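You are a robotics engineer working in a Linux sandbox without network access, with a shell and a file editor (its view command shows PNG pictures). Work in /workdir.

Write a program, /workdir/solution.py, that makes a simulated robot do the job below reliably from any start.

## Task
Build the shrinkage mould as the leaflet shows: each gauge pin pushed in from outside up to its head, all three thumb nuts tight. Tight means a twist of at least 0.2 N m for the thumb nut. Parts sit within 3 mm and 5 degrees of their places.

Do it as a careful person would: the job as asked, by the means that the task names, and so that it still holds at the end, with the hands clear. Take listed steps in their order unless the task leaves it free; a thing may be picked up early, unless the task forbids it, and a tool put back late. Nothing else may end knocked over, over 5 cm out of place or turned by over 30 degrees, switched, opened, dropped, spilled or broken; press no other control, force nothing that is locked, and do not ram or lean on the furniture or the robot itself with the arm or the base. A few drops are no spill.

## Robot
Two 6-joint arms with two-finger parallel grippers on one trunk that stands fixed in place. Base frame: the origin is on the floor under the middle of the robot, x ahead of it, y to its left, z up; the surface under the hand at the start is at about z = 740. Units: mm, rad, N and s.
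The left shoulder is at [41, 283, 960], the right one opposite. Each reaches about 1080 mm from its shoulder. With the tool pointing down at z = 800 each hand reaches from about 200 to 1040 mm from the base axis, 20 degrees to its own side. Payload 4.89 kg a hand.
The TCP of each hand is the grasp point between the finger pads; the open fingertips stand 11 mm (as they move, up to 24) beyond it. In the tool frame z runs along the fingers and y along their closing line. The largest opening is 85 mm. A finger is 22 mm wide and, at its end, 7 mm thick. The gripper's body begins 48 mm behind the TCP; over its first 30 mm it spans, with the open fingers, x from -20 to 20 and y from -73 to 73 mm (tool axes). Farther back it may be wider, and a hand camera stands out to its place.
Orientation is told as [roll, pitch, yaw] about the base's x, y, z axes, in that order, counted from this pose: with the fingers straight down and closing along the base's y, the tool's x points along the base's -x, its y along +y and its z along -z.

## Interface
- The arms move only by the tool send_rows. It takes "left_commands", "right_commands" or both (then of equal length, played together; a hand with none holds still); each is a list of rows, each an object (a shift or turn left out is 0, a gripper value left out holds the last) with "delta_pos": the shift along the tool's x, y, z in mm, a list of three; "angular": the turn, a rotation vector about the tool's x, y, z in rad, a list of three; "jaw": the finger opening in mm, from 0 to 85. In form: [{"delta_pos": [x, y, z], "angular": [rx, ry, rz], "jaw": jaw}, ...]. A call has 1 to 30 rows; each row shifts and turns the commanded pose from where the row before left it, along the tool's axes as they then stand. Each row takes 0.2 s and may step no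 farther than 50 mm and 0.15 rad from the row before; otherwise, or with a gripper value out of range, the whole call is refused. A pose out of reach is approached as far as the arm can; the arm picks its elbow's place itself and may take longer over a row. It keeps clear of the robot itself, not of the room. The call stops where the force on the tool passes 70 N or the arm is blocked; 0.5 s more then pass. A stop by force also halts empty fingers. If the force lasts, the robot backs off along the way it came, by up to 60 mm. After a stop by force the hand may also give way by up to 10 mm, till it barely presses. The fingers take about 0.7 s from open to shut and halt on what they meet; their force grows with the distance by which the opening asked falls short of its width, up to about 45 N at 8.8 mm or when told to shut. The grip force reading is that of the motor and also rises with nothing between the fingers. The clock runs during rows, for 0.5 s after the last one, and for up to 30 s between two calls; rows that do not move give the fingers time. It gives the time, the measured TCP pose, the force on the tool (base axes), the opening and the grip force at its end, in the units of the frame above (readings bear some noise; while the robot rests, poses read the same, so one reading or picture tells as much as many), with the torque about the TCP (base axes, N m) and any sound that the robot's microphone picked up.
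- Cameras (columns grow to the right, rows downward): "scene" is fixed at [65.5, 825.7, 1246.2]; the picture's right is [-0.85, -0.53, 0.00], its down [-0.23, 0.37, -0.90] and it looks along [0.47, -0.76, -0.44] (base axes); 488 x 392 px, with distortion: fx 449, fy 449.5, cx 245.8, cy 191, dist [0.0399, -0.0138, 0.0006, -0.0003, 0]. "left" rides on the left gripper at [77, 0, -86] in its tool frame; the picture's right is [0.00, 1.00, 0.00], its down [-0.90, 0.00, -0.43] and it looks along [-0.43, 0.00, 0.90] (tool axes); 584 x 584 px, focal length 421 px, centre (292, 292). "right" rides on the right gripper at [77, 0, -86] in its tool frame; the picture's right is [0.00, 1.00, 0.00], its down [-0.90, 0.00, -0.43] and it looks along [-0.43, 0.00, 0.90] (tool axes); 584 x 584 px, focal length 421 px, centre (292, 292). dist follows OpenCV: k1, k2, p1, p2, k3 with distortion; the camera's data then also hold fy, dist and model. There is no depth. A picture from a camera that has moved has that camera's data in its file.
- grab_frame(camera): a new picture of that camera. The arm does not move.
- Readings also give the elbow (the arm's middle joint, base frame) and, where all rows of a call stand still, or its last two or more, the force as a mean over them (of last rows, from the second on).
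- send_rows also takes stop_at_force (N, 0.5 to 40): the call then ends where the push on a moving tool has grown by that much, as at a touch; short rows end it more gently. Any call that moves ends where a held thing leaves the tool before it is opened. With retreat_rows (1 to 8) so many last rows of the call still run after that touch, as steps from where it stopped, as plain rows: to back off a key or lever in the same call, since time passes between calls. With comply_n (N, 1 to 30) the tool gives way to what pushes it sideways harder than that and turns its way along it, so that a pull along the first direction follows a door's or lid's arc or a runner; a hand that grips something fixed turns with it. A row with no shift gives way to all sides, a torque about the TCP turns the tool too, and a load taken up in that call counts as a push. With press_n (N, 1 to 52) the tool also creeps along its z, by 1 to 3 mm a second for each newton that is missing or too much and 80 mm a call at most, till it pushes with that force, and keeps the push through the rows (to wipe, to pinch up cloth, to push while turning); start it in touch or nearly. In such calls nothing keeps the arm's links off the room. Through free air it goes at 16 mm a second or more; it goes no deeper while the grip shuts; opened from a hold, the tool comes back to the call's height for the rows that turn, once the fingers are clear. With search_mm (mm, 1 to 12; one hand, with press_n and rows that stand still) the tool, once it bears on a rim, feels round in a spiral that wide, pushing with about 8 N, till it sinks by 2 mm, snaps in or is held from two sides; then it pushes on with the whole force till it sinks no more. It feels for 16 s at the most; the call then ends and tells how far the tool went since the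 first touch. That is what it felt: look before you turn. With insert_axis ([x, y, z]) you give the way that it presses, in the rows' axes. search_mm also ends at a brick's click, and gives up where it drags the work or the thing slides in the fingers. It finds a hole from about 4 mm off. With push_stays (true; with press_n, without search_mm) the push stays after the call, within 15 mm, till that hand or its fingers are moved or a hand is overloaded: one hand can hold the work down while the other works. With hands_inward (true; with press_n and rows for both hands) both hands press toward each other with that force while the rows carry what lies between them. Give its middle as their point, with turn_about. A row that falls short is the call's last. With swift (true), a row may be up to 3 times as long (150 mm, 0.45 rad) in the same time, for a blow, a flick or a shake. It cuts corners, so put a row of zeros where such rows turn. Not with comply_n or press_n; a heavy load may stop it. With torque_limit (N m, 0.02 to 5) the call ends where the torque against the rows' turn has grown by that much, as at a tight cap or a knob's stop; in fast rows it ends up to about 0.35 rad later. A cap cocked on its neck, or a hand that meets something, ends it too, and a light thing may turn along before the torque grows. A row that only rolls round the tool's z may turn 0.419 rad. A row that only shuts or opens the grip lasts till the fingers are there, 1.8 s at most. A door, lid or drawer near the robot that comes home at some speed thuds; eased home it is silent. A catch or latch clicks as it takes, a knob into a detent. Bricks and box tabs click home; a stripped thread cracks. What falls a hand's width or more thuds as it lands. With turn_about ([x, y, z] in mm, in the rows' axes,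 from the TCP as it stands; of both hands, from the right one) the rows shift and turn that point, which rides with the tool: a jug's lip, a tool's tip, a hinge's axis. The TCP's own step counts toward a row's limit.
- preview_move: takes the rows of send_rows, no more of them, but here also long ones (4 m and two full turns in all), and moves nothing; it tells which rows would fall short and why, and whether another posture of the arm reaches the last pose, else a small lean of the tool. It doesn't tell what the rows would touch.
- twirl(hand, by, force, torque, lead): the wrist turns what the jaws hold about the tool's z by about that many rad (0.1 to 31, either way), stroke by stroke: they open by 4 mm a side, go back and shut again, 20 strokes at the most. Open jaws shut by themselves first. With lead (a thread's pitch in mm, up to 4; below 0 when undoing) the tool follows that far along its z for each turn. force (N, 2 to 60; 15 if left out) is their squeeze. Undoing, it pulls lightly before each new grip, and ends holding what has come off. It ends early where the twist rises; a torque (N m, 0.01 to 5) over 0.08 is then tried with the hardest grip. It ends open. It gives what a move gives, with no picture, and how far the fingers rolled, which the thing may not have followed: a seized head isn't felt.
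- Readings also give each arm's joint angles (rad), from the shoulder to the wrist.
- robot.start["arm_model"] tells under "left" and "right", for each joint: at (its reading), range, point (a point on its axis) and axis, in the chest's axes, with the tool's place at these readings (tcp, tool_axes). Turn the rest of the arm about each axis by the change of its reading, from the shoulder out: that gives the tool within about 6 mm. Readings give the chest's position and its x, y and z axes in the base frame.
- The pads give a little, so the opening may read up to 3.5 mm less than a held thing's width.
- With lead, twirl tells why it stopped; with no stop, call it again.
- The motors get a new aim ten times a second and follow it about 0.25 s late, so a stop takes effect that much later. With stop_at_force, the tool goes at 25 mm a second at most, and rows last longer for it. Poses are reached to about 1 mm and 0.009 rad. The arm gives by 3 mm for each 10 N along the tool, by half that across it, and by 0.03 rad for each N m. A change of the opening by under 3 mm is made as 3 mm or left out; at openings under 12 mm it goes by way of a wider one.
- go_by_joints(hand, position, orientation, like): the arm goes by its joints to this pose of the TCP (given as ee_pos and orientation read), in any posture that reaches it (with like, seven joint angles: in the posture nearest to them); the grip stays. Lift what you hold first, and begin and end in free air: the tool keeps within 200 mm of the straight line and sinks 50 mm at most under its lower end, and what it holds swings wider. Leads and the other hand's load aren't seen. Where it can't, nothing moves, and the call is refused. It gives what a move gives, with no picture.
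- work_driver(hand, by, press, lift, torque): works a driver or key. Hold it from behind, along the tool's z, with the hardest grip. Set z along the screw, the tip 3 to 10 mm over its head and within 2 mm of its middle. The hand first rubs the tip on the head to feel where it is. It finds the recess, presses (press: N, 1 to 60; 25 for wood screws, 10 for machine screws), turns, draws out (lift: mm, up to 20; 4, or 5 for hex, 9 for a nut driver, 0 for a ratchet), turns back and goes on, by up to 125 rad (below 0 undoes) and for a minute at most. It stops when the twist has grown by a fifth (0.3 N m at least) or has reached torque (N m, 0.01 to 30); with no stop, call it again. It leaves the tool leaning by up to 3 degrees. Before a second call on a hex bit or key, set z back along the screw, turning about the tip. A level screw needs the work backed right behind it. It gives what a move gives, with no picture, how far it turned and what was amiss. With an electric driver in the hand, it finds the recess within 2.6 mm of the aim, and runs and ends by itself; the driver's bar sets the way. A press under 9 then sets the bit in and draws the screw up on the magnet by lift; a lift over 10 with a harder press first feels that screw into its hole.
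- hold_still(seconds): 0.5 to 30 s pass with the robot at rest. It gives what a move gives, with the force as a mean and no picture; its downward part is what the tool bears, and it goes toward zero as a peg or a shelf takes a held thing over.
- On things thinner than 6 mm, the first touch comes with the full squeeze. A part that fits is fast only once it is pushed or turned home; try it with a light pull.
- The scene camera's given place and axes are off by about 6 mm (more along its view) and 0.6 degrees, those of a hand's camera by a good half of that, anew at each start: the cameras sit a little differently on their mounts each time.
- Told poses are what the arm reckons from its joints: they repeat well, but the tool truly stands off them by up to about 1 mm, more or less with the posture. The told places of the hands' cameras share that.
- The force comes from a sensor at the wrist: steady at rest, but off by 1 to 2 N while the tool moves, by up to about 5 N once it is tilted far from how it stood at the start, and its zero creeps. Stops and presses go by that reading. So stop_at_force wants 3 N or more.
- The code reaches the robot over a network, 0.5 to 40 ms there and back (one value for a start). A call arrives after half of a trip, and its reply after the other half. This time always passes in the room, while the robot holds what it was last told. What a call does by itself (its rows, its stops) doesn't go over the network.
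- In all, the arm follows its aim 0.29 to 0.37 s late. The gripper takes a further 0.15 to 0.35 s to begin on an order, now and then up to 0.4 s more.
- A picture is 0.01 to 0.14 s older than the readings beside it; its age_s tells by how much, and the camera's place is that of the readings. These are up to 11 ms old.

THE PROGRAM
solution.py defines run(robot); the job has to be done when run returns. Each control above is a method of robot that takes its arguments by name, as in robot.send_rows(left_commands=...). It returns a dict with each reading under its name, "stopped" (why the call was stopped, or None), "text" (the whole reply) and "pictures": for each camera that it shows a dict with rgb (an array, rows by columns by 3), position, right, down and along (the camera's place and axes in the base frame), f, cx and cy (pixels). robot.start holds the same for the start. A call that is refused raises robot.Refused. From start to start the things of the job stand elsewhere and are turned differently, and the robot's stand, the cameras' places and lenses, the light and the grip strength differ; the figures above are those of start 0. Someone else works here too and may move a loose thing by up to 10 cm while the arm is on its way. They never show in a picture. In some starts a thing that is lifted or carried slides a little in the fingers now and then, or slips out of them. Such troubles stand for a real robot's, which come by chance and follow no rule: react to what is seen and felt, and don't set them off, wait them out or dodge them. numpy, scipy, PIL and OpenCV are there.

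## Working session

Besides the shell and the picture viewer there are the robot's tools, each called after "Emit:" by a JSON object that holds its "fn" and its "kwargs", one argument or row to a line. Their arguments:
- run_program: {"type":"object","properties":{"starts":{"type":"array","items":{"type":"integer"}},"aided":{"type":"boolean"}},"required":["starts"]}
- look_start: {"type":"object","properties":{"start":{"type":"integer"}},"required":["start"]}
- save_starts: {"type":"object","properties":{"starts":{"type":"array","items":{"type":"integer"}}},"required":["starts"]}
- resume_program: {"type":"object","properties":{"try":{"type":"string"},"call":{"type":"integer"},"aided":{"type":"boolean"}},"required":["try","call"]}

Start 0 reads:
clock: 0.0
left_ee_pos: [553.0, 216.3, 1039.9]
left_orientation: [0.0, -0.002, 0.0]
left_ft_force: [0.0, 0.0, 0.0]
left_moment: [0.0, 0.0, 0.0]
left_width: 85.3
left_grasp_force: 0.0
left_joint angles: [0.138, 0.089, 0.0, 1.745, 1.834, 1.571, 0.138]
left_elbow: [96.1, 408.0, 1383.1]
right_ee_pos: [658.2, -296.9, 1029.6]
right_orientation: [-0.002, -0.002, 0.0]
right_ft_force: [0.0, 0.0, 0.0]
right_moment: [0.0, 0.0, 0.0]
right_width: 85.3
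right_grasp_force: 0.1
right_joint angles: [-0.017, 0.276, 0.0, 1.546, 1.824, 1.573, -0.017]
right_elbow: [176.2, -415.1, 1368.9]
chest position: [-0.0, -0.1, 960.0]
chest axes: [[1.0, -0.0002, 0.0], [0.0002, 1.0, 0.0], [0.0, 0.0, 1.0]]
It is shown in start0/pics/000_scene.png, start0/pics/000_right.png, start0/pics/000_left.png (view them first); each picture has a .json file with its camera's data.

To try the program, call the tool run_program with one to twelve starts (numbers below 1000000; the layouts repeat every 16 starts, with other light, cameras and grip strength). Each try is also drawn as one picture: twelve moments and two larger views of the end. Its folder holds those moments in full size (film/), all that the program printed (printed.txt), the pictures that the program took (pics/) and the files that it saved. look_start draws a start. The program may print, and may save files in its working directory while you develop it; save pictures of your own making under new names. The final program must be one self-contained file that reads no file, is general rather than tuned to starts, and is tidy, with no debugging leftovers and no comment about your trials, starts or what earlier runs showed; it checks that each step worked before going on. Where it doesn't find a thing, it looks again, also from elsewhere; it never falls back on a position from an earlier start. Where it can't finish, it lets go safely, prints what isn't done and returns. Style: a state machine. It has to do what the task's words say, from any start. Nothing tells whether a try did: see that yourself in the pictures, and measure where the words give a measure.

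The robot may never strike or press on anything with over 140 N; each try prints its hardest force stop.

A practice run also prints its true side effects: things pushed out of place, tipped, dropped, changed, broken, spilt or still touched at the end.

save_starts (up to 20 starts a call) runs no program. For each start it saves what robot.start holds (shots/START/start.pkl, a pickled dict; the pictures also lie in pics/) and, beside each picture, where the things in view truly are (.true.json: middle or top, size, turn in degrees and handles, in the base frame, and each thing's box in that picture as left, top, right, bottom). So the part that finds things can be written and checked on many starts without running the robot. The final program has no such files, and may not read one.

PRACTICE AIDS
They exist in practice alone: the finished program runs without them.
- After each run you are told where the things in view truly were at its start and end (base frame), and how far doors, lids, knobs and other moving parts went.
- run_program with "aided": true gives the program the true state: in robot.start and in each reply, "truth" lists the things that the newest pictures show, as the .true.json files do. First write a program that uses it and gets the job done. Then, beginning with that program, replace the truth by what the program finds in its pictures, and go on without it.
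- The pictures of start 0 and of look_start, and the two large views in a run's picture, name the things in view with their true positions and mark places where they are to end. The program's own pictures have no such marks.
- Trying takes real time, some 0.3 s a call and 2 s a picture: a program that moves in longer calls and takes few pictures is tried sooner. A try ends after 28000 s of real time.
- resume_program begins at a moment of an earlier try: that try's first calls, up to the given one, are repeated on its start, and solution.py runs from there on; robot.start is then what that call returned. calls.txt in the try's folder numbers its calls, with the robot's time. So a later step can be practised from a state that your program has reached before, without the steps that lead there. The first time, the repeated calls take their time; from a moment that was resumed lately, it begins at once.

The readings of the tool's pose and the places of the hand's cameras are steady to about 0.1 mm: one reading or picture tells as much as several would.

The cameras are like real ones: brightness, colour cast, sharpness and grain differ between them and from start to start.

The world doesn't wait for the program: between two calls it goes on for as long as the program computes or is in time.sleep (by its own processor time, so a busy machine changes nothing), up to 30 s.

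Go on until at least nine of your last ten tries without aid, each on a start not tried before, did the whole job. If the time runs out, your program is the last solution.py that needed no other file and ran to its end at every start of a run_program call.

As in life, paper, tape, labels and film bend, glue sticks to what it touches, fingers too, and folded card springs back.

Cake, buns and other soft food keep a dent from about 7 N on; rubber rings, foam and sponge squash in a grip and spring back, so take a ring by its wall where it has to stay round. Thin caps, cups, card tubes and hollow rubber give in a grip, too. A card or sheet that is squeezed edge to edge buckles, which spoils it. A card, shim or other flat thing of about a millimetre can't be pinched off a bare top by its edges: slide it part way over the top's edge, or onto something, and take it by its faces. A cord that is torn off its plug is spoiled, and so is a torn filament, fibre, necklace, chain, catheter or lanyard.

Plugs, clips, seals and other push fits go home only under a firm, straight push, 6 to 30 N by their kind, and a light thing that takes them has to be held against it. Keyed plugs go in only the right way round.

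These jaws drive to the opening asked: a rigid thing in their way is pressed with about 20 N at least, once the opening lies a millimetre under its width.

```bash
cd /workdir; ls -laR . | head -50; cat start0/pics/*.json; nproc; free -g; python3 -c "import cv2, scipy, numpy; print(cv2.__version__, scipy.__version__, numpy.__version__)"; python3 --version
```

```text
.:
total 16
drwxr-xr-x  4 agent agent 4096 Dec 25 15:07 .
drwxr-xr-x 22 root  root  4096 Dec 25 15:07 ..
drwxr-xr-x  2 agent agent 4096 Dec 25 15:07 pics
drwxr-xr-x  3 agent agent 4096 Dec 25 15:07 start0

./pics:
total 8
drwxr-xr-x 2 agent agent 4096 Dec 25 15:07 .
drwxr-xr-x 4 agent agent 4096 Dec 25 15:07 ..

./start0:
total 12
drwxr-xr-x 3 agent agent 4096 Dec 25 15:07 .
drwxr-xr-x 4 agent agent 4096 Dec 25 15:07 ..
drwxr-xr-x 2 agent agent 4096 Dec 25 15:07 pics

./start0/pics:
total 1276
drwxr-xr-x 2 agent agent   4096 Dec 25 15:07 .
drwxr-xr-x 3 agent agent   4096 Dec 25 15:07 ..
-rw-r--r-- 1 agent agent    195 Jan  1  1970 000_left.json
-rw-r--r-- 1 agent agent 487745 Jan  1  1970 000_left.png
-rw-r--r-- 1 agent agent    195 Jan  1  1970 000_right.json
-rw-r--r-- 1 agent agent 478930 Jan  1  1970 000_right.png
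-rw-r--r-- 1 agent agent    275 Jan  1  1970 000_scene.json
-rw-r--r-- 1 agent agent 313697 Jan  1  1970 000_scene.png
{"position": [476.0, 216.5, 1125.1], "right": [0.0003, 1.0, -0.0002], "down": [0.9022, -0.0001, 0.4312], "along": [0.4312, -0.0003, -0.9022], "f": 420.7, "cx": 292.0, "cy": 292.0, "age_s": 0.115}{"position": [581.0, -296.5, 1116.0], "right": [-0.0003, 1.0, -0.0009], "down": [0.9015, 0.0006, 0.4326], "along": [0.4326, -0.0006, -0.9015], "f": 420.7, "cx": 292.0, "cy": 292.0, "age_s": 0.12}{"position": [65.5, 825.7, 1246.2], "right": [-0.8491, -0.5282, 0.0], "down": [-0.2322, 0.3733, -0.8982], "along": [0.4744, -0.7627, -0.4397], "f": 449.0, "cx": 245.8, "cy": 191.0, "fy": 449.5, "dist": [0.0399, -0.0138, 0.0006, -0.0003, 0], "model": "radial", "age_s": 0.122}2
               total        used        free      shared  buff/cache   available
Mem:               3           0           3           0           0           3
Swap:              0           0           0
4.12.0 1.16.1 2.3.5
Python 3.13.15
```

View /workdir/start0/pics/000_scene.png

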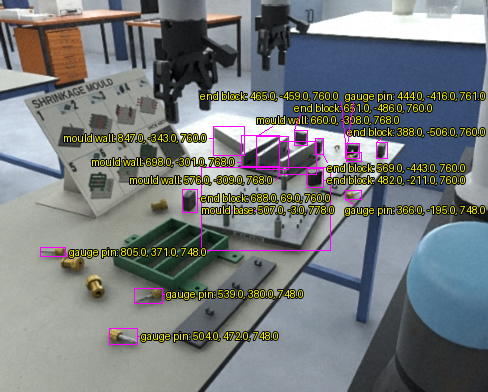

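View /workdir/start0/pics/000_right.png

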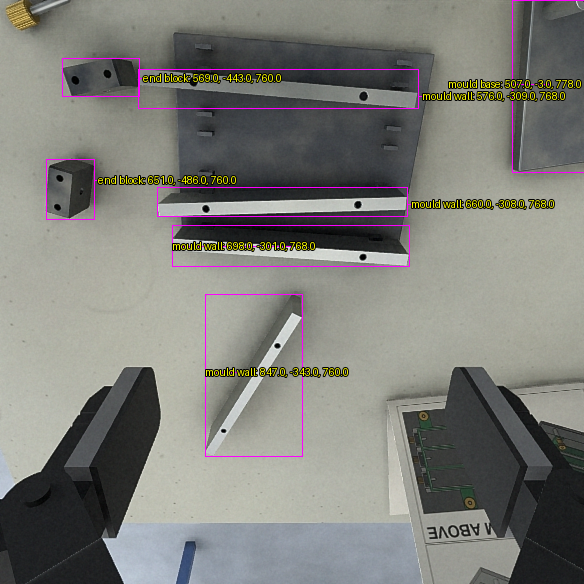

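View /workdir/start0/pics/000_left.png

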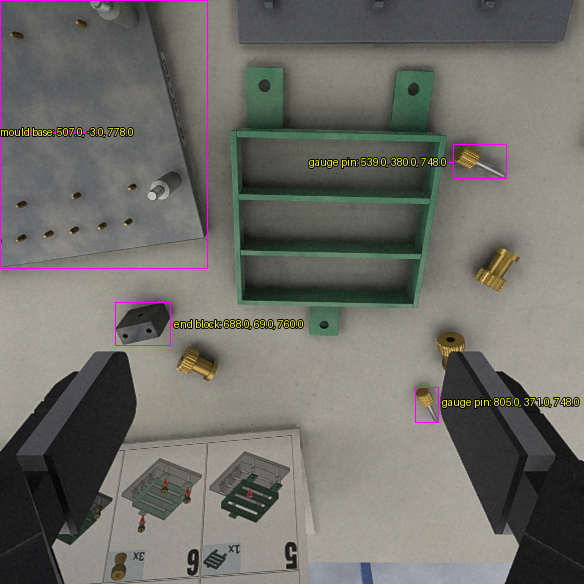

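Emit:
{"fn": "save_starts", "kwargs": {
  "starts": [0,1,2,3,4,5,6,7,8,9,10,11,12,13,14,15]
}}

```text
shots/0: start.pkl, pics/000_scene.true.json, pics/000_right.true.json, pics/000_left.true.json
shots/1: start.pkl, pics/000_scene.true.json, pics/000_right.true.json, pics/000_left.true.json
shots/2: start.pkl, pics/000_scene.true.json, pics/000_right.true.json, pics/000_left.true.json
shots/3: start.pkl, pics/000_scene.true.json, pics/000_right.true.json, pics/000_left.true.json
shots/4: start.pkl, pics/000_scene.true.json, pics/000_right.true.json, pics/000_left.true.json
shots/5: start.pkl, pics/000_scene.true.json, pics/000_right.true.json, pics/000_left.true.json
shots/6: start.pkl, pics/000_scene.true.json, pics/000_right.true.json, pics/000_left.true.json
shots/7: start.pkl, pics/000_scene.true.json, pics/000_right.true.json, pics/000_left.true.json
shots/8: start.pkl, pics/000_scene.true.json, pics/000_right.true.json, pics/000_left.true.json
shots/9: start.pkl, pics/000_scene.true.json, pics/000_right.true.json, pics/000_left.true.json
shots/10: start.pkl, pics/000_scene.true.json, pics/000_right.true.json, pics/000_left.true.json
shots/11: start.pkl, pics/000_scene.true.json, pics/000_right.true.json, pics/000_left.true.json
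shots/12: start.pkl, pics/000_scene.true.json, pics/000_right.true.json, pics/000_left.true.json
shots/13: start.pkl, pics/000_scene.true.json, pics/000_right.true.json, pics/000_left.true.json
shots/14: start.pkl, pics/000_scene.true.json, pics/000_right.true.json, pics/000_left.true.json
shots/15: start.pkl, pics/000_scene.true.json, pics/000_right.true.json, pics/000_left.true.json
```

Emit:
{"fn": "look_start", "kwargs": {
  "start": 1
}}

```text
clock: 0.0
left_ee_pos: [599.7, 217.2, 1006.5]
left_orientation: [0.0, 0.0, 0.0]
left_ft_force: [0.0, 0.0, 0.0]
left_moment: [0.0, 0.0, 0.0]
left_width: 85.3
left_grasp_force: 0.0
left_joint angles: [0.124, 0.213, 0.0, 1.688, 1.901, 1.571, 0.124]
left_elbow: [148.2, 402.2, 1375.0]
right_ee_pos: [555.7, -295.4, 1076.6]
right_orientation: [0.002, -0.002, 0.002]
right_ft_force: [0.0, 0.0, 0.0]
right_moment: [0.0, 0.0, 0.0]
right_width: 85.3
right_grasp_force: 0.0
right_joint angles: [-0.019, 0.016, 0.0, 1.724, 1.742, 1.569, -0.021]
right_elbow: [66.9, -413.0, 1385.0]
chest position: [0.1, 0.2, 960.1]
chest axes: [[1.0, -0.0002, 0.0], [0.0002, 1.0, 0.0], [0.0, 0.0, 1.0]]
pictures: runs/002_start1/pics/000_scene.png, runs/002_start1/pics/000_right.png, runs/002_start1/pics/000_left.png
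```

```bash
cd /workdir; ls -R shots/0 runs; for c in scene left right; do cat shots/0/pics/000_$c.true.json; echo; done; python3 -c "
import pickle
s=pickle.load(open('shots/0/start.pkl','rb'))
for k,v in s.items():
    if k!='pictures': print(k, repr(v))
for k,v in s['pictures'].items(): print(k,{a:(b if a!='rgb' else b.shape) for a,b in v.items()})
"
```

```text
runs:
002_start1

runs/002_start1:
pics

runs/002_start1/pics:
000_left.json
000_left.png
000_right.json
000_right.png
000_scene.json
000_scene.png

shots/0:
pics
start.pkl

shots/0/pics:
000_left.json
000_left.png
000_left.true.json
000_right.json
000_right.png
000_right.true.json
000_scene.json
000_scene.png
000_scene.true.json
{"time_s": 0.0, "things": [{"name": "mould base", "centre": [507.0, -3.0, 778.0], "size": [230.0, 250.0, 76.0], "yaw": -172.0, "tilt": 0, "foot_top_z": [740.0, 816.0], "box": [201, 167, 330, 250]}, {"name": "mould wall", "centre": [576.0, -309.0, 768.0], "size": [196.0, 10.0, 40.0], "yaw": -94.0, "tilt": 0, "foot_top_z": [748.0, 788.0], "box": [279, 141, 316, 174]}, {"name": "mould wall", "centre": [847.0, -343.0, 760.0], "size": [196.0, 10.0, 40.0], "yaw": -29.0, "tilt": 0, "foot_top_z": [740.0, 780.0], "box": [213, 126, 244, 155]}, {"name": "mould wall", "centre": [660.0, -308.0, 768.0], "size": [196.0, 10.0, 40.0], "yaw": -88.0, "tilt": 0, "foot_top_z": [748.0, 789.0], "box": [256, 136, 288, 169]}, {"name": "mould wall", "centre": [698.0, -301.0, 768.0], "size": [196.0, 10.0, 40.0], "yaw": -94.0, "tilt": 0, "foot_top_z": [748.0, 788.0], "box": [241, 135, 279, 166]}, {"name": "end block", "centre": [482.0, -211.0, 760.0], "size": [18.0, 39.0, 40.0], "yaw": 148.0, "tilt": 0, "foot_top_z": [740.0, 780.0], "box": [307, 168, 323, 187]}, {"name": "gauge pin", "centre": [805.0, 371.0, 748.0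], "size": [48.0, 15.0, 15.0], "yaw": -152.0, "tilt": 0, "foot_top_z": [740.0, 755.0], "box": [40, 247, 65, 256]}, {"name": "end block", "centre": [688.0, 69.0, 760.0], "size": [18.0, 39.0, 40.0], "yaw": -166.0, "tilt": 0, "foot_top_z": [740.0, 780.0], "box": [182, 189, 197, 212]}, {"name": "gauge pin", "centre": [539.0, 380.0, 748.0], "size": [48.0, 15.0, 15.0], "yaw": -115.0, "tilt": 0, "foot_top_z": [740.0, 755.0], "box": [134, 288, 162, 303]}, {"name": "end block", "centre": [388.0, -506.0, 760.0], "size": [18.0, 39.0, 40.0], "yaw": -177.0, "tilt": 0, "foot_top_z": [740.0, 780.0], "box": [376, 142, 387, 158]}, {"name": "gauge pin", "centre": [504.0, 472.0, 748.0], "size": [48.0, 15.0, 15.0], "yaw": 7.0, "tilt": 0, "foot_top_z": [740.0, 755.0], "box": [109, 328, 137, 344]}, {"name": "end block", "centre": [569.0, -443.0, 760.0], "size": [18.0, 39.0, 40.0], "yaw": 10.0, "tilt": 0, "foot_top_z": [740.0, 780.0], "box": [315, 138, 323, 154]}, {"name": "gauge pin", "centre": [366.0, -195.0, 748.0], "size": [48.0, 15.0, 15.0], "yaw": 69.0, "tilt": 0, "foot_top_z": [740.0, 755.0], "box": [345, 190, 361, 199]}, {"name": "end block", "centre": [651.0, -486.0, 760.0], "size": [18.0, 39.0, 40.0], "yaw": 72.0, "tilt": 0, "foot_top_z": [740.0, 780.0], "box": [294, 130, 307, 145]}, {"name": "gauge pin", "centre": [444.0, -416.0, 761.0], "size": [48.0, 15.0, 15.0], "yaw": 0.0, "tilt": 38, "foot_top_z": [740.0, 782.0], "box": [346, 152, 361, 161]}, {"name": "end block", "centre": [465.0, -459.0, 760.0], "size": [18.0, 39.0, 40.0], "yaw": 112.0, "tilt": 0, "foot_top_z": [740.0, 780.0], "box": [345, 143, 359, 158]}]}
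{"time_s": 0.0, "things": [{"name": "mould base", "centre": [507.0, -3.0, 778.0], "size": [230.0, 250.0, 76.0], "yaw": -172.0, "tilt": 0, "foot_top_z": [740.0, 816.0], "box": [0, 0, 207, 268]}, {"name": "mould wall", "centre": [576.0, -309.0, 768.0], "size": [196.0, 10.0, 40.0], "yaw": -94.0, "tilt": 0, "foot_top_z": [748.0, 788.0]}, {"name": "mould wall", "centre": [847.0, -343.0, 760.0], "size": [196.0, 10.0, 40.0], "yaw": -29.0, "tilt": 0, "foot_top_z": [740.0, 780.0]}, {"name": "mould wall", "centre": [660.0, -308.0, 768.0], "size": [196.0, 10.0, 40.0], "yaw": -88.0, "tilt": 0, "foot_top_z": [748.0, 789.0]}, {"name": "mould wall", "centre": [698.0, -301.0, 768.0], "size": [196.0, 10.0, 40.0], "yaw": -94.0, "tilt": 0, "foot_top_z": [748.0, 788.0]}, {"name": "end block", "centre": [482.0, -211.0, 760.0], "size": [18.0, 39.0, 40.0], "yaw": 148.0, "tilt": 0, "foot_top_z": [740.0, 780.0]}, {"name": "gauge pin", "centre": [805.0, 371.0, 748.0], "size": [48.0, 15.0, 15.0], "yaw": -152.0, "tilt": 0, "foot_top_z": [740.0, 755.0], "box": [415, 387, 438, 422]}, {"name": "end block", "centre": [688.0, 69.0, 760.0], "size": [18.0, 39.0, 40.0], "yaw": -166.0, "tilt": 0, "foot_top_z": [740.0, 780.0], "box": [115, 302, 170, 345]}, {"name": "gauge pin", "centre": [539.0, 380.0, 748.0], "size": [48.0, 15.0, 15.0], "yaw": -115.0, "tilt": 0, "foot_top_z": [740.0, 755.0], "box": [453, 144, 506, 178]}, {"name": "end block", "centre": [388.0, -506.0, 760.0], "size": [18.0, 39.0, 40.0], "yaw": -177.0, "tilt": 0, "foot_top_z": [740.0, 780.0]}, {"name": "gauge pin", "centre": [504.0, 472.0, 748.0], "size": [48.0, 15.0, 15.0], "yaw": 7.0, "tilt": 0, "foot_top_z": [740.0, 755.0]}, {"name": "end block", "centre": [569.0, -443.0, 760.0], "size": [18.0, 39.0, 40.0], "yaw": 10.0, "tilt": 0, "foot_top_z":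 [740.0, 780.0]}, {"name": "gauge pin", "centre": [366.0, -195.0, 748.0], "size": [48.0, 15.0, 15.0], "yaw": 69.0, "tilt": 0, "foot_top_z": [740.0, 755.0]}, {"name": "end block", "centre": [651.0, -486.0, 760.0], "size": [18.0, 39.0, 40.0], "yaw": 72.0, "tilt": 0, "foot_top_z": [740.0, 780.0]}, {"name": "gauge pin", "centre": [444.0, -416.0, 761.0], "size": [48.0, 15.0, 15.0], "yaw": 0.0, "tilt": 38, "foot_top_z": [740.0, 782.0]}, {"name": "end block", "centre": [465.0, -459.0, 760.0], "size": [18.0, 39.0, 40.0], "yaw": 112.0, "tilt": 0, "foot_top_z": [740.0, 780.0]}]}
{"time_s": 0.0, "things": [{"name": "mould base", "centre": [507.0, -3.0, 778.0], "size": [230.0, 250.0, 76.0], "yaw": -172.0, "tilt": 0, "foot_top_z": [740.0, 816.0], "box": [512, 0, 584, 172]}, {"name": "mould wall", "centre": [576.0, -309.0, 768.0], "size": [196.0, 10.0, 40.0], "yaw": -94.0, "tilt": 0, "foot_top_z": [748.0, 788.0], "box": [138, 69, 418, 108]}, {"name": "mould wall", "centre": [847.0, -343.0, 760.0], "size": [196.0, 10.0, 40.0], "yaw": -29.0, "tilt": 0, "foot_top_z": [740.0, 780.0], "box": [205, 294, 302, 456]}, {"name": "mould wall", "centre": [660.0, -308.0, 768.0], "size": [196.0, 10.0, 40.0], "yaw": -88.0, "tilt": 0, "foot_top_z": [748.0, 789.0], "box": [157, 187, 407, 216]}, {"name": "mould wall", "centre": [698.0, -301.0, 768.0], "size": [196.0, 10.0, 40.0], "yaw": -94.0, "tilt": 0, "foot_top_z": [748.0, 788.0], "box": [172, 225, 409, 266]}, {"name": "end block", "centre": [482.0, -211.0, 760.0], "size": [18.0, 39.0, 40.0], "yaw": 148.0, "tilt": 0, "foot_top_z": [740.0, 780.0]}, {"name": "gauge pin", "centre": [805.0, 371.0, 748.0], "size": [48.0, 15.0, 15.0], "yaw": -152.0, "tilt": 0, "foot_top_z": [740.0, 755.0]}, {"name": "end block", "centre": [688.0, 69.0, 760.0], "size": [18.0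, 39.0, 40.0], "yaw": -166.0, "tilt": 0, "foot_top_z": [740.0, 780.0]}, {"name": "gauge pin", "centre": [539.0, 380.0, 748.0], "size": [48.0, 15.0, 15.0], "yaw": -115.0, "tilt": 0, "foot_top_z": [740.0, 755.0]}, {"name": "end block", "centre": [388.0, -506.0, 760.0], "size": [18.0, 39.0, 40.0], "yaw": -177.0, "tilt": 0, "foot_top_z": [740.0, 780.0]}, {"name": "gauge pin", "centre": [504.0, 472.0, 748.0], "size": [48.0, 15.0, 15.0], "yaw": 7.0, "tilt": 0, "foot_top_z": [740.0, 755.0]}, {"name": "end block", "centre": [569.0, -443.0, 760.0], "size": [18.0, 39.0, 40.0], "yaw": 10.0, "tilt": 0, "foot_top_z": [740.0, 780.0], "box": [62, 58, 139, 96]}, {"name": "gauge pin", "centre": [366.0, -195.0, 748.0], "size": [48.0, 15.0, 15.0], "yaw": 69.0, "tilt": 0, "foot_top_z": [740.0, 755.0]}, {"name": "end block", "centre": [651.0, -486.0, 760.0], "size": [18.0, 39.0, 40.0], "yaw": 72.0, "tilt": 0, "foot_top_z": [740.0, 780.0], "box": [46, 159, 94, 219]}, {"name": "gauge pin", "centre": [444.0, -416.0, 761.0], "size": [48.0, 15.0, 15.0], "yaw": 0.0, "tilt": 38, "foot_top_z": [740.0, 782.0]}, {"name": "end block", "centre": [465.0, -459.0, 760.0], "size": [18.0, 39.0, 40.0], "yaw": 112.0, "tilt": 0, "foot_top_z": [740.0, 780.0]}]}
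stopped None
text 'clock: 0.0\nleft_ee_pos: [553.0, 216.3, 1039.9]\nleft_orientation: [0.0, -0.002, 0.0]\nleft_ft_force: [0.0, 0.0, 0.0]\nleft_moment: [0.0, 0.0, 0.0]\nleft_width: 85.3\nleft_grasp_force: 0.0\nleft_joint angles: [0.138, 0.089, 0.0, 1.745, 1.834, 1.571, 0.138]\nleft_elbow: [96.1, 408.0, 1383.1]\nright_ee_pos: [658.2, -296.9, 1029.6]\nright_orientation: [-0.002, -0.002, 0.0]\nright_ft_force: [0.0, 0.0, 0.0]\nright_moment: [0.0, 0.0, 0.0]\nright_width: 85.3\nright_grasp_force: 0.1\nright_joint angles: [-0.017, 0.276, 0.0, 1.546, 1.824, 1.573, -0.017]\nright_elbow: [176.2, -415.1, 1368.9]\nchest position: [-0.0, -0.1, 960.0]\nchest axes: [[1.0, -0.0002, 0.0], [0.0002, 1.0, 0.0], [0.0, 0.0, 1.0]]'
clock 0.0
left_ee_pos [553.0, 216.3, 1039.9]
left_orientation [0.0, -0.002, 0.0]
left_ft_force [0.0, 0.0, 0.0]
left_moment [0.0, 0.0, 0.0]
left_width 85.3
left_grasp_force 0.0
left_joint angles [0.138, 0.089, 0.0, 1.745, 1.834, 1.571, 0.138]
left_elbow [96.1, 408.0, 1383.1]
right_ee_pos [658.2, -296.9, 1029.6]
right_orientation [-0.002, -0.002, 0.0]
right_ft_force [0.0, 0.0, 0.0]
right_moment [0.0, 0.0, 0.0]
right_width 85.3
right_grasp_force 0.1
right_joint angles [-0.017, 0.276, 0.0, 1.546, 1.824, 1.573, -0.017]
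right_elbow [176.2, -415.1, 1368.9]
chest position [-0.0, -0.1, 960.0]
chest axes [[1.0, -0.0002, 0.0], [0.0002, 1.0, 0.0], [0.0, 0.0, 1.0]]
arm_model {'left': {'at': [0.13788, 0.08814, 0.0, 1.74446, 1.83364, 1.57045, 0.13753], 'range': [[-2.96706, 2.96706], [-1.65806, 1.95477], [0.0, 0.0], [0.03491, 2.86234], [-1.15192, 4.76475], [-2.96706, 2.96706], [-3.05433, 3.05433]], 'point': [[60.0, 420.0, 0.0], [41.0, 283.3, 0.0], [41.0, 283.3, 0.0], [96.1, 407.9, 423.4], [471.2, 355.9, 321.8], [453.7, 230.1, 321.8], [552.9, 216.3, 221.9]], 'axis': [[0.0, 0.0, -1.0], [0.1374, 0.9905, 0.0], [0.0, 0.0, 0.0], [0.1374, 0.9905, 0.0], [-0.1374, -0.9905, 0.0], [0.9905, -0.1374, 0.001], [-0.0009, 0.0005, 1.0]], 'slides': [False, False, False, False, False, False, False], 'tcp': [553.0, 216.3, 79.9], 'tool_axes': [[-1.0, 0.0002, -0.0009], [0.0002, 1.0, -0.0005], [0.0009, -0.0005, -1.0]]}, 'right': {'at': [-0.0178, 0.27559, 0.0, 1.54636, 1.82422, 1.57184, -0.01815], 'range': [[-2.96706, 2.96706], [-1.65806, 1.95477], [0.0, 0.0], [0.03491, 2.86234], [-1.15192, 4.76475], [-2.96706, 2.96706], [-3.05433, 3.05433]], 'point': [[60.0, -420.0, 0.0], [62.5, -282.0, 0.0], [62.5, -282.0, 0.0], [175.7, -415.1, 409.0], [555.4, -421.8, 311.5], [557.7, -294.9, 311.5], [657.9, -296.8, 211.8]], 'axis': [[0.0, 0.0, 1.0], [0.0178, 0.9998, 0.0], [0.0, 0.0, 0.0], [0.0178, 0.9998, 0.0], [-0.0178, -0.9998, 0.0], [-0.9998, 0.0178, -0.0022], [0.0022, -0.0011, -1.0]], 'slides': [False, False, False, False, False, False, False], 'tcp': [658.2, -296.9, 69.7], 'tool_axes': [[-1.0, -0.0004, -0.0022], [-0.0003, 1.0, -0.0011], [0.0022, -0.0011, -1.0]]}}
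scene {'position': array([  65.5,  825.7, 1246.2]), 'right': array([-0.8491, -0.5282,  0.    ]), 'down': array([-0.2322,  0.3733, -0.8982]), 'along': array([ 0.4744, -0.7627, -0.4397]), 'f': 449.0, 'cx': 245.8, 'cy': 191.0, 'fy': 449.5, 'dist': array([ 0.0399, -0.0138,  0.0006, -0.0003,  0.    ]), 'model': 'radial', 'age_s': 0.122, 'rgb': (392, 488, 3)}
right {'position': array([ 581. , -296.5, 1116. ]), 'right': array([-3.e-04,  1.e+00, -9.e-04]), 'down': array([9.015e-01, 6.000e-04, 4.326e-01]), 'along': array([ 4.326e-01, -6.000e-04, -9.015e-01]), 'f': 420.7, 'cx': 292.0, 'cy': 292.0, 'age_s': 0.12, 'rgb': (584, 584, 3)}
left {'position': array([ 476. ,  216.5, 1125.1]), 'right': array([ 3.e-04,  1.e+00, -2.e-04]), 'down': array([ 9.022e-01, -1.000e-04,  4.312e-01]), 'along': array([ 4.312e-01, -3.000e-04, -9.022e-01]), 'f': 420.7, 'cx': 292.0, 'cy': 292.0, 'age_s': 0.115, 'rgb': (584, 584, 3)}
```

View /workdir/runs/002_start1/pics/000_scene.png

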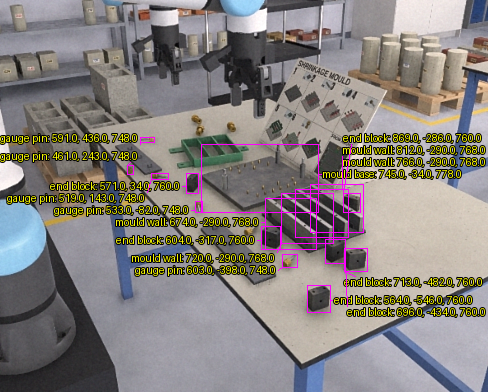

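```bash
cd /workdir; mkdir -p dev view; cat > dev/mont.py <<'E'
import pickle,numpy as np,cv2,sys
from PIL import Image
for g in range(4):
    rows=[]
    for s in range(g*4,g*4+4):
        st=pickle.load(open(f'shots/{s}/start.pkl','rb'))
        p=st['pictures']
        sc=cv2.resize(p['scene']['rgb'],None,fx=500/p['scene']['rgb'].shape[0],fy=500/p['scene']['rgb'].shape[0],interpolation=cv2.INTER_CUBIC)
        sc=cv2.resize(sc,(622,500))
        r=np.hstack([sc,cv2.resize(p['right']['rgb'],(500,500)),cv2.resize(p['left']['rgb'],(500,500))])
        cv2.putText(r,str(s),(5,30),0,1,(255,0,0),2)
        rows.append(r)
        print(s,p['scene']['rgb'].shape,p['left']['rgb'].shape,p['left']['f'],p['right']['f'],p['scene']['position'],p['scene']['f'], st['left_ee_pos'],st['right_ee_pos'],st['chest position'], p['left'].keys())
    Image.fromarray(np.vstack(rows)).save(f'view/m{g}.png')
E
python3 dev/mont.py
```

```text
0 (392, 488, 3) (584, 584, 3) 420.7 420.7 [  65.5  825.7 1246.2] 449.0 [553.0, 216.3, 1039.9] [658.2, -296.9, 1029.6] [-0.0, -0.1, 960.0] dict_keys(['position', 'right', 'down', 'along', 'f', 'cx', 'cy', 'age_s', 'rgb'])
1 (392, 488, 3) (584, 584, 3) 420.7 420.7 [   27.  -1171.8  1413.5] 528.6 [599.7, 217.2, 1006.5] [555.7, -295.4, 1076.6] [0.1, 0.2, 960.1] dict_keys(['position', 'right', 'down', 'along', 'f', 'cx', 'cy', 'age_s', 'rgb'])
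2 (392, 488, 3) (584, 584, 3) 420.7 420.7 [-1.1000e+00  7.7850e+02  1.1847e+03] 486.8 [559.6, 29.3, 1088.4] [437.4, -412.2, 1029.8] [0.1, -0.1, 959.9] dict_keys(['position', 'right', 'down', 'along', 'f', 'cx', 'cy', 'age_s', 'rgb'])
3 (392, 488, 3) (584, 584, 3) 420.7 420.7 [ 540.6 -906.5 1124.4] 444.9 [527.7, 324.2, 1013.9] [551.1, -101.9, 1056.8] [0.1, 0.0, 960.0] dict_keys(['position', 'right', 'down', 'along', 'f', 'cx', 'cy', 'age_s', 'rgb'])
4 (392, 488, 3) (584, 584, 3) 420.7 420.7 [ 375.7 -859.9 1288. ] 423.5 [575.3, 209.9, 1032.6] [561.8, -221.9, 1101.5] [-0.0, -0.0, 960.1] dict_keys(['position', 'right', 'down', 'along', 'f', 'cx', 'cy', 'age_s', 'rgb'])
5 (392, 488, 3) (584, 584, 3) 420.7 420.7 [ 200.9  968.4 1100.3] 421.7 [604.3, 341.0, 1043.9] [515.0, -221.2, 1047.7] [-0.0, 0.1, 960.1] dict_keys(['position', 'right', 'down', 'along', 'f', 'cx', 'cy', 'age_s', 'rgb'])
6 (392, 488, 3) (584, 584, 3) 420.7 420.7 [ 255.5 -875.5 1299.8] 411.0 [724.7, 341.4, 995.6] [663.4, -345.9, 1058.9] [0.1, 0.0, 959.8] dict_keys(['position', 'right', 'down', 'along', 'f', 'cx', 'cy', 'age_s', 'rgb'])
7 (392, 488, 3) (584, 584, 3) 420.7 420.7 [ 204.2 -924.9 1241. ] 382.6 [599.4, 245.5, 1054.2] [693.3, -254.0, 1023.0] [-0.1, 0.1, 959.9] dict_keys(['position', 'right', 'down', 'along', 'f', 'cx', 'cy', 'age_s', 'rgb'])
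8 (392, 488, 3) (584, 584, 3) 420.7 420.7 [ 369.7 -986.8 1204.1] 435.0 [597.4, 288.8, 1096.1] [598.0, -243.0, 1019.1] [-0.3, 0.1, 960.0] dict_keys(['position', 'right', 'down', 'along', 'f', 'cx', 'cy', 'age_s', 'rgb'])
9 (392, 488, 3) (584, 584, 3) 420.7 420.7 [ 224.8 -984.  1070.2] 440.4 [580.2, 239.7, 1089.1] [671.9, -311.4, 1074.5] [-0.0, 0.2, 959.9] dict_keys(['position', 'right', 'down', 'along', 'f', 'cx', 'cy', 'age_s', 'rgb'])
10 (392, 488, 3) (584, 584, 3) 420.7 420.7 [ -79.1 -835.1 1232.6] 441.9 [552.8, 93.0, 1078.8] [637.6, -382.9, 1025.8] [-0.1, 0.1, 960.0] dict_keys(['position', 'right', 'down', 'along', 'f', 'cx', 'cy', 'age_s', 'rgb'])
11 (392, 488, 3) (584, 584, 3) 420.7 420.7 [ 232.7 -848.6 1235.4] 421.8 [580.2, 337.8, 1028.6] [658.2, -242.9, 1060.5] [-0.1, -0.0, 960.1] dict_keys(['position', 'right', 'down', 'along', 'f', 'cx', 'cy', 'age_s', 'rgb'])
12 (392, 488, 3) (584, 584, 3) 420.7 420.7 [ 111.5 1076.4 1484.5] 528.6 [632.8, 247.4, 1100.5] [619.2, -326.7, 1064.9] [-0.2, -0.2, 959.9] dict_keys(['position', 'right', 'down', 'along', 'f', 'cx', 'cy', 'age_s', 'rgb'])
13 (392, 488, 3) (584, 584, 3) 420.7 420.7 [  72.7 1133.4 1170.4] 528.6 [576.9, 178.6, 1020.4] [645.0, -325.7, 1075.4] [0.1, 0.1, 960.0] dict_keys(['position', 'right', 'down', 'along', 'f', 'cx', 'cy', 'age_s', 'rgb'])
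14 (392, 488, 3) (584, 584, 3) 420.7 420.7 [ 102.8  832.  1238.2] 402.9 [616.5, 354.8, 1093.7] [638.9, -127.0, 996.6] [-0.2, -0.0, 960.0] dict_keys(['position', 'right', 'down', 'along', 'f', 'cx', 'cy', 'age_s', 'rgb'])
15 (392, 488, 3) (584, 584, 3) 420.7 420.7 [   57.4 -1288.3  1243.7] 528.6 [524.2, 198.9, 992.0] [658.7, -304.8, 1093.8] [-0.0, -0.0, 960.0] dict_keys(['position', 'right', 'down', 'along', 'f', 'cx', 'cy', 'age_s', 'rgb'])
```

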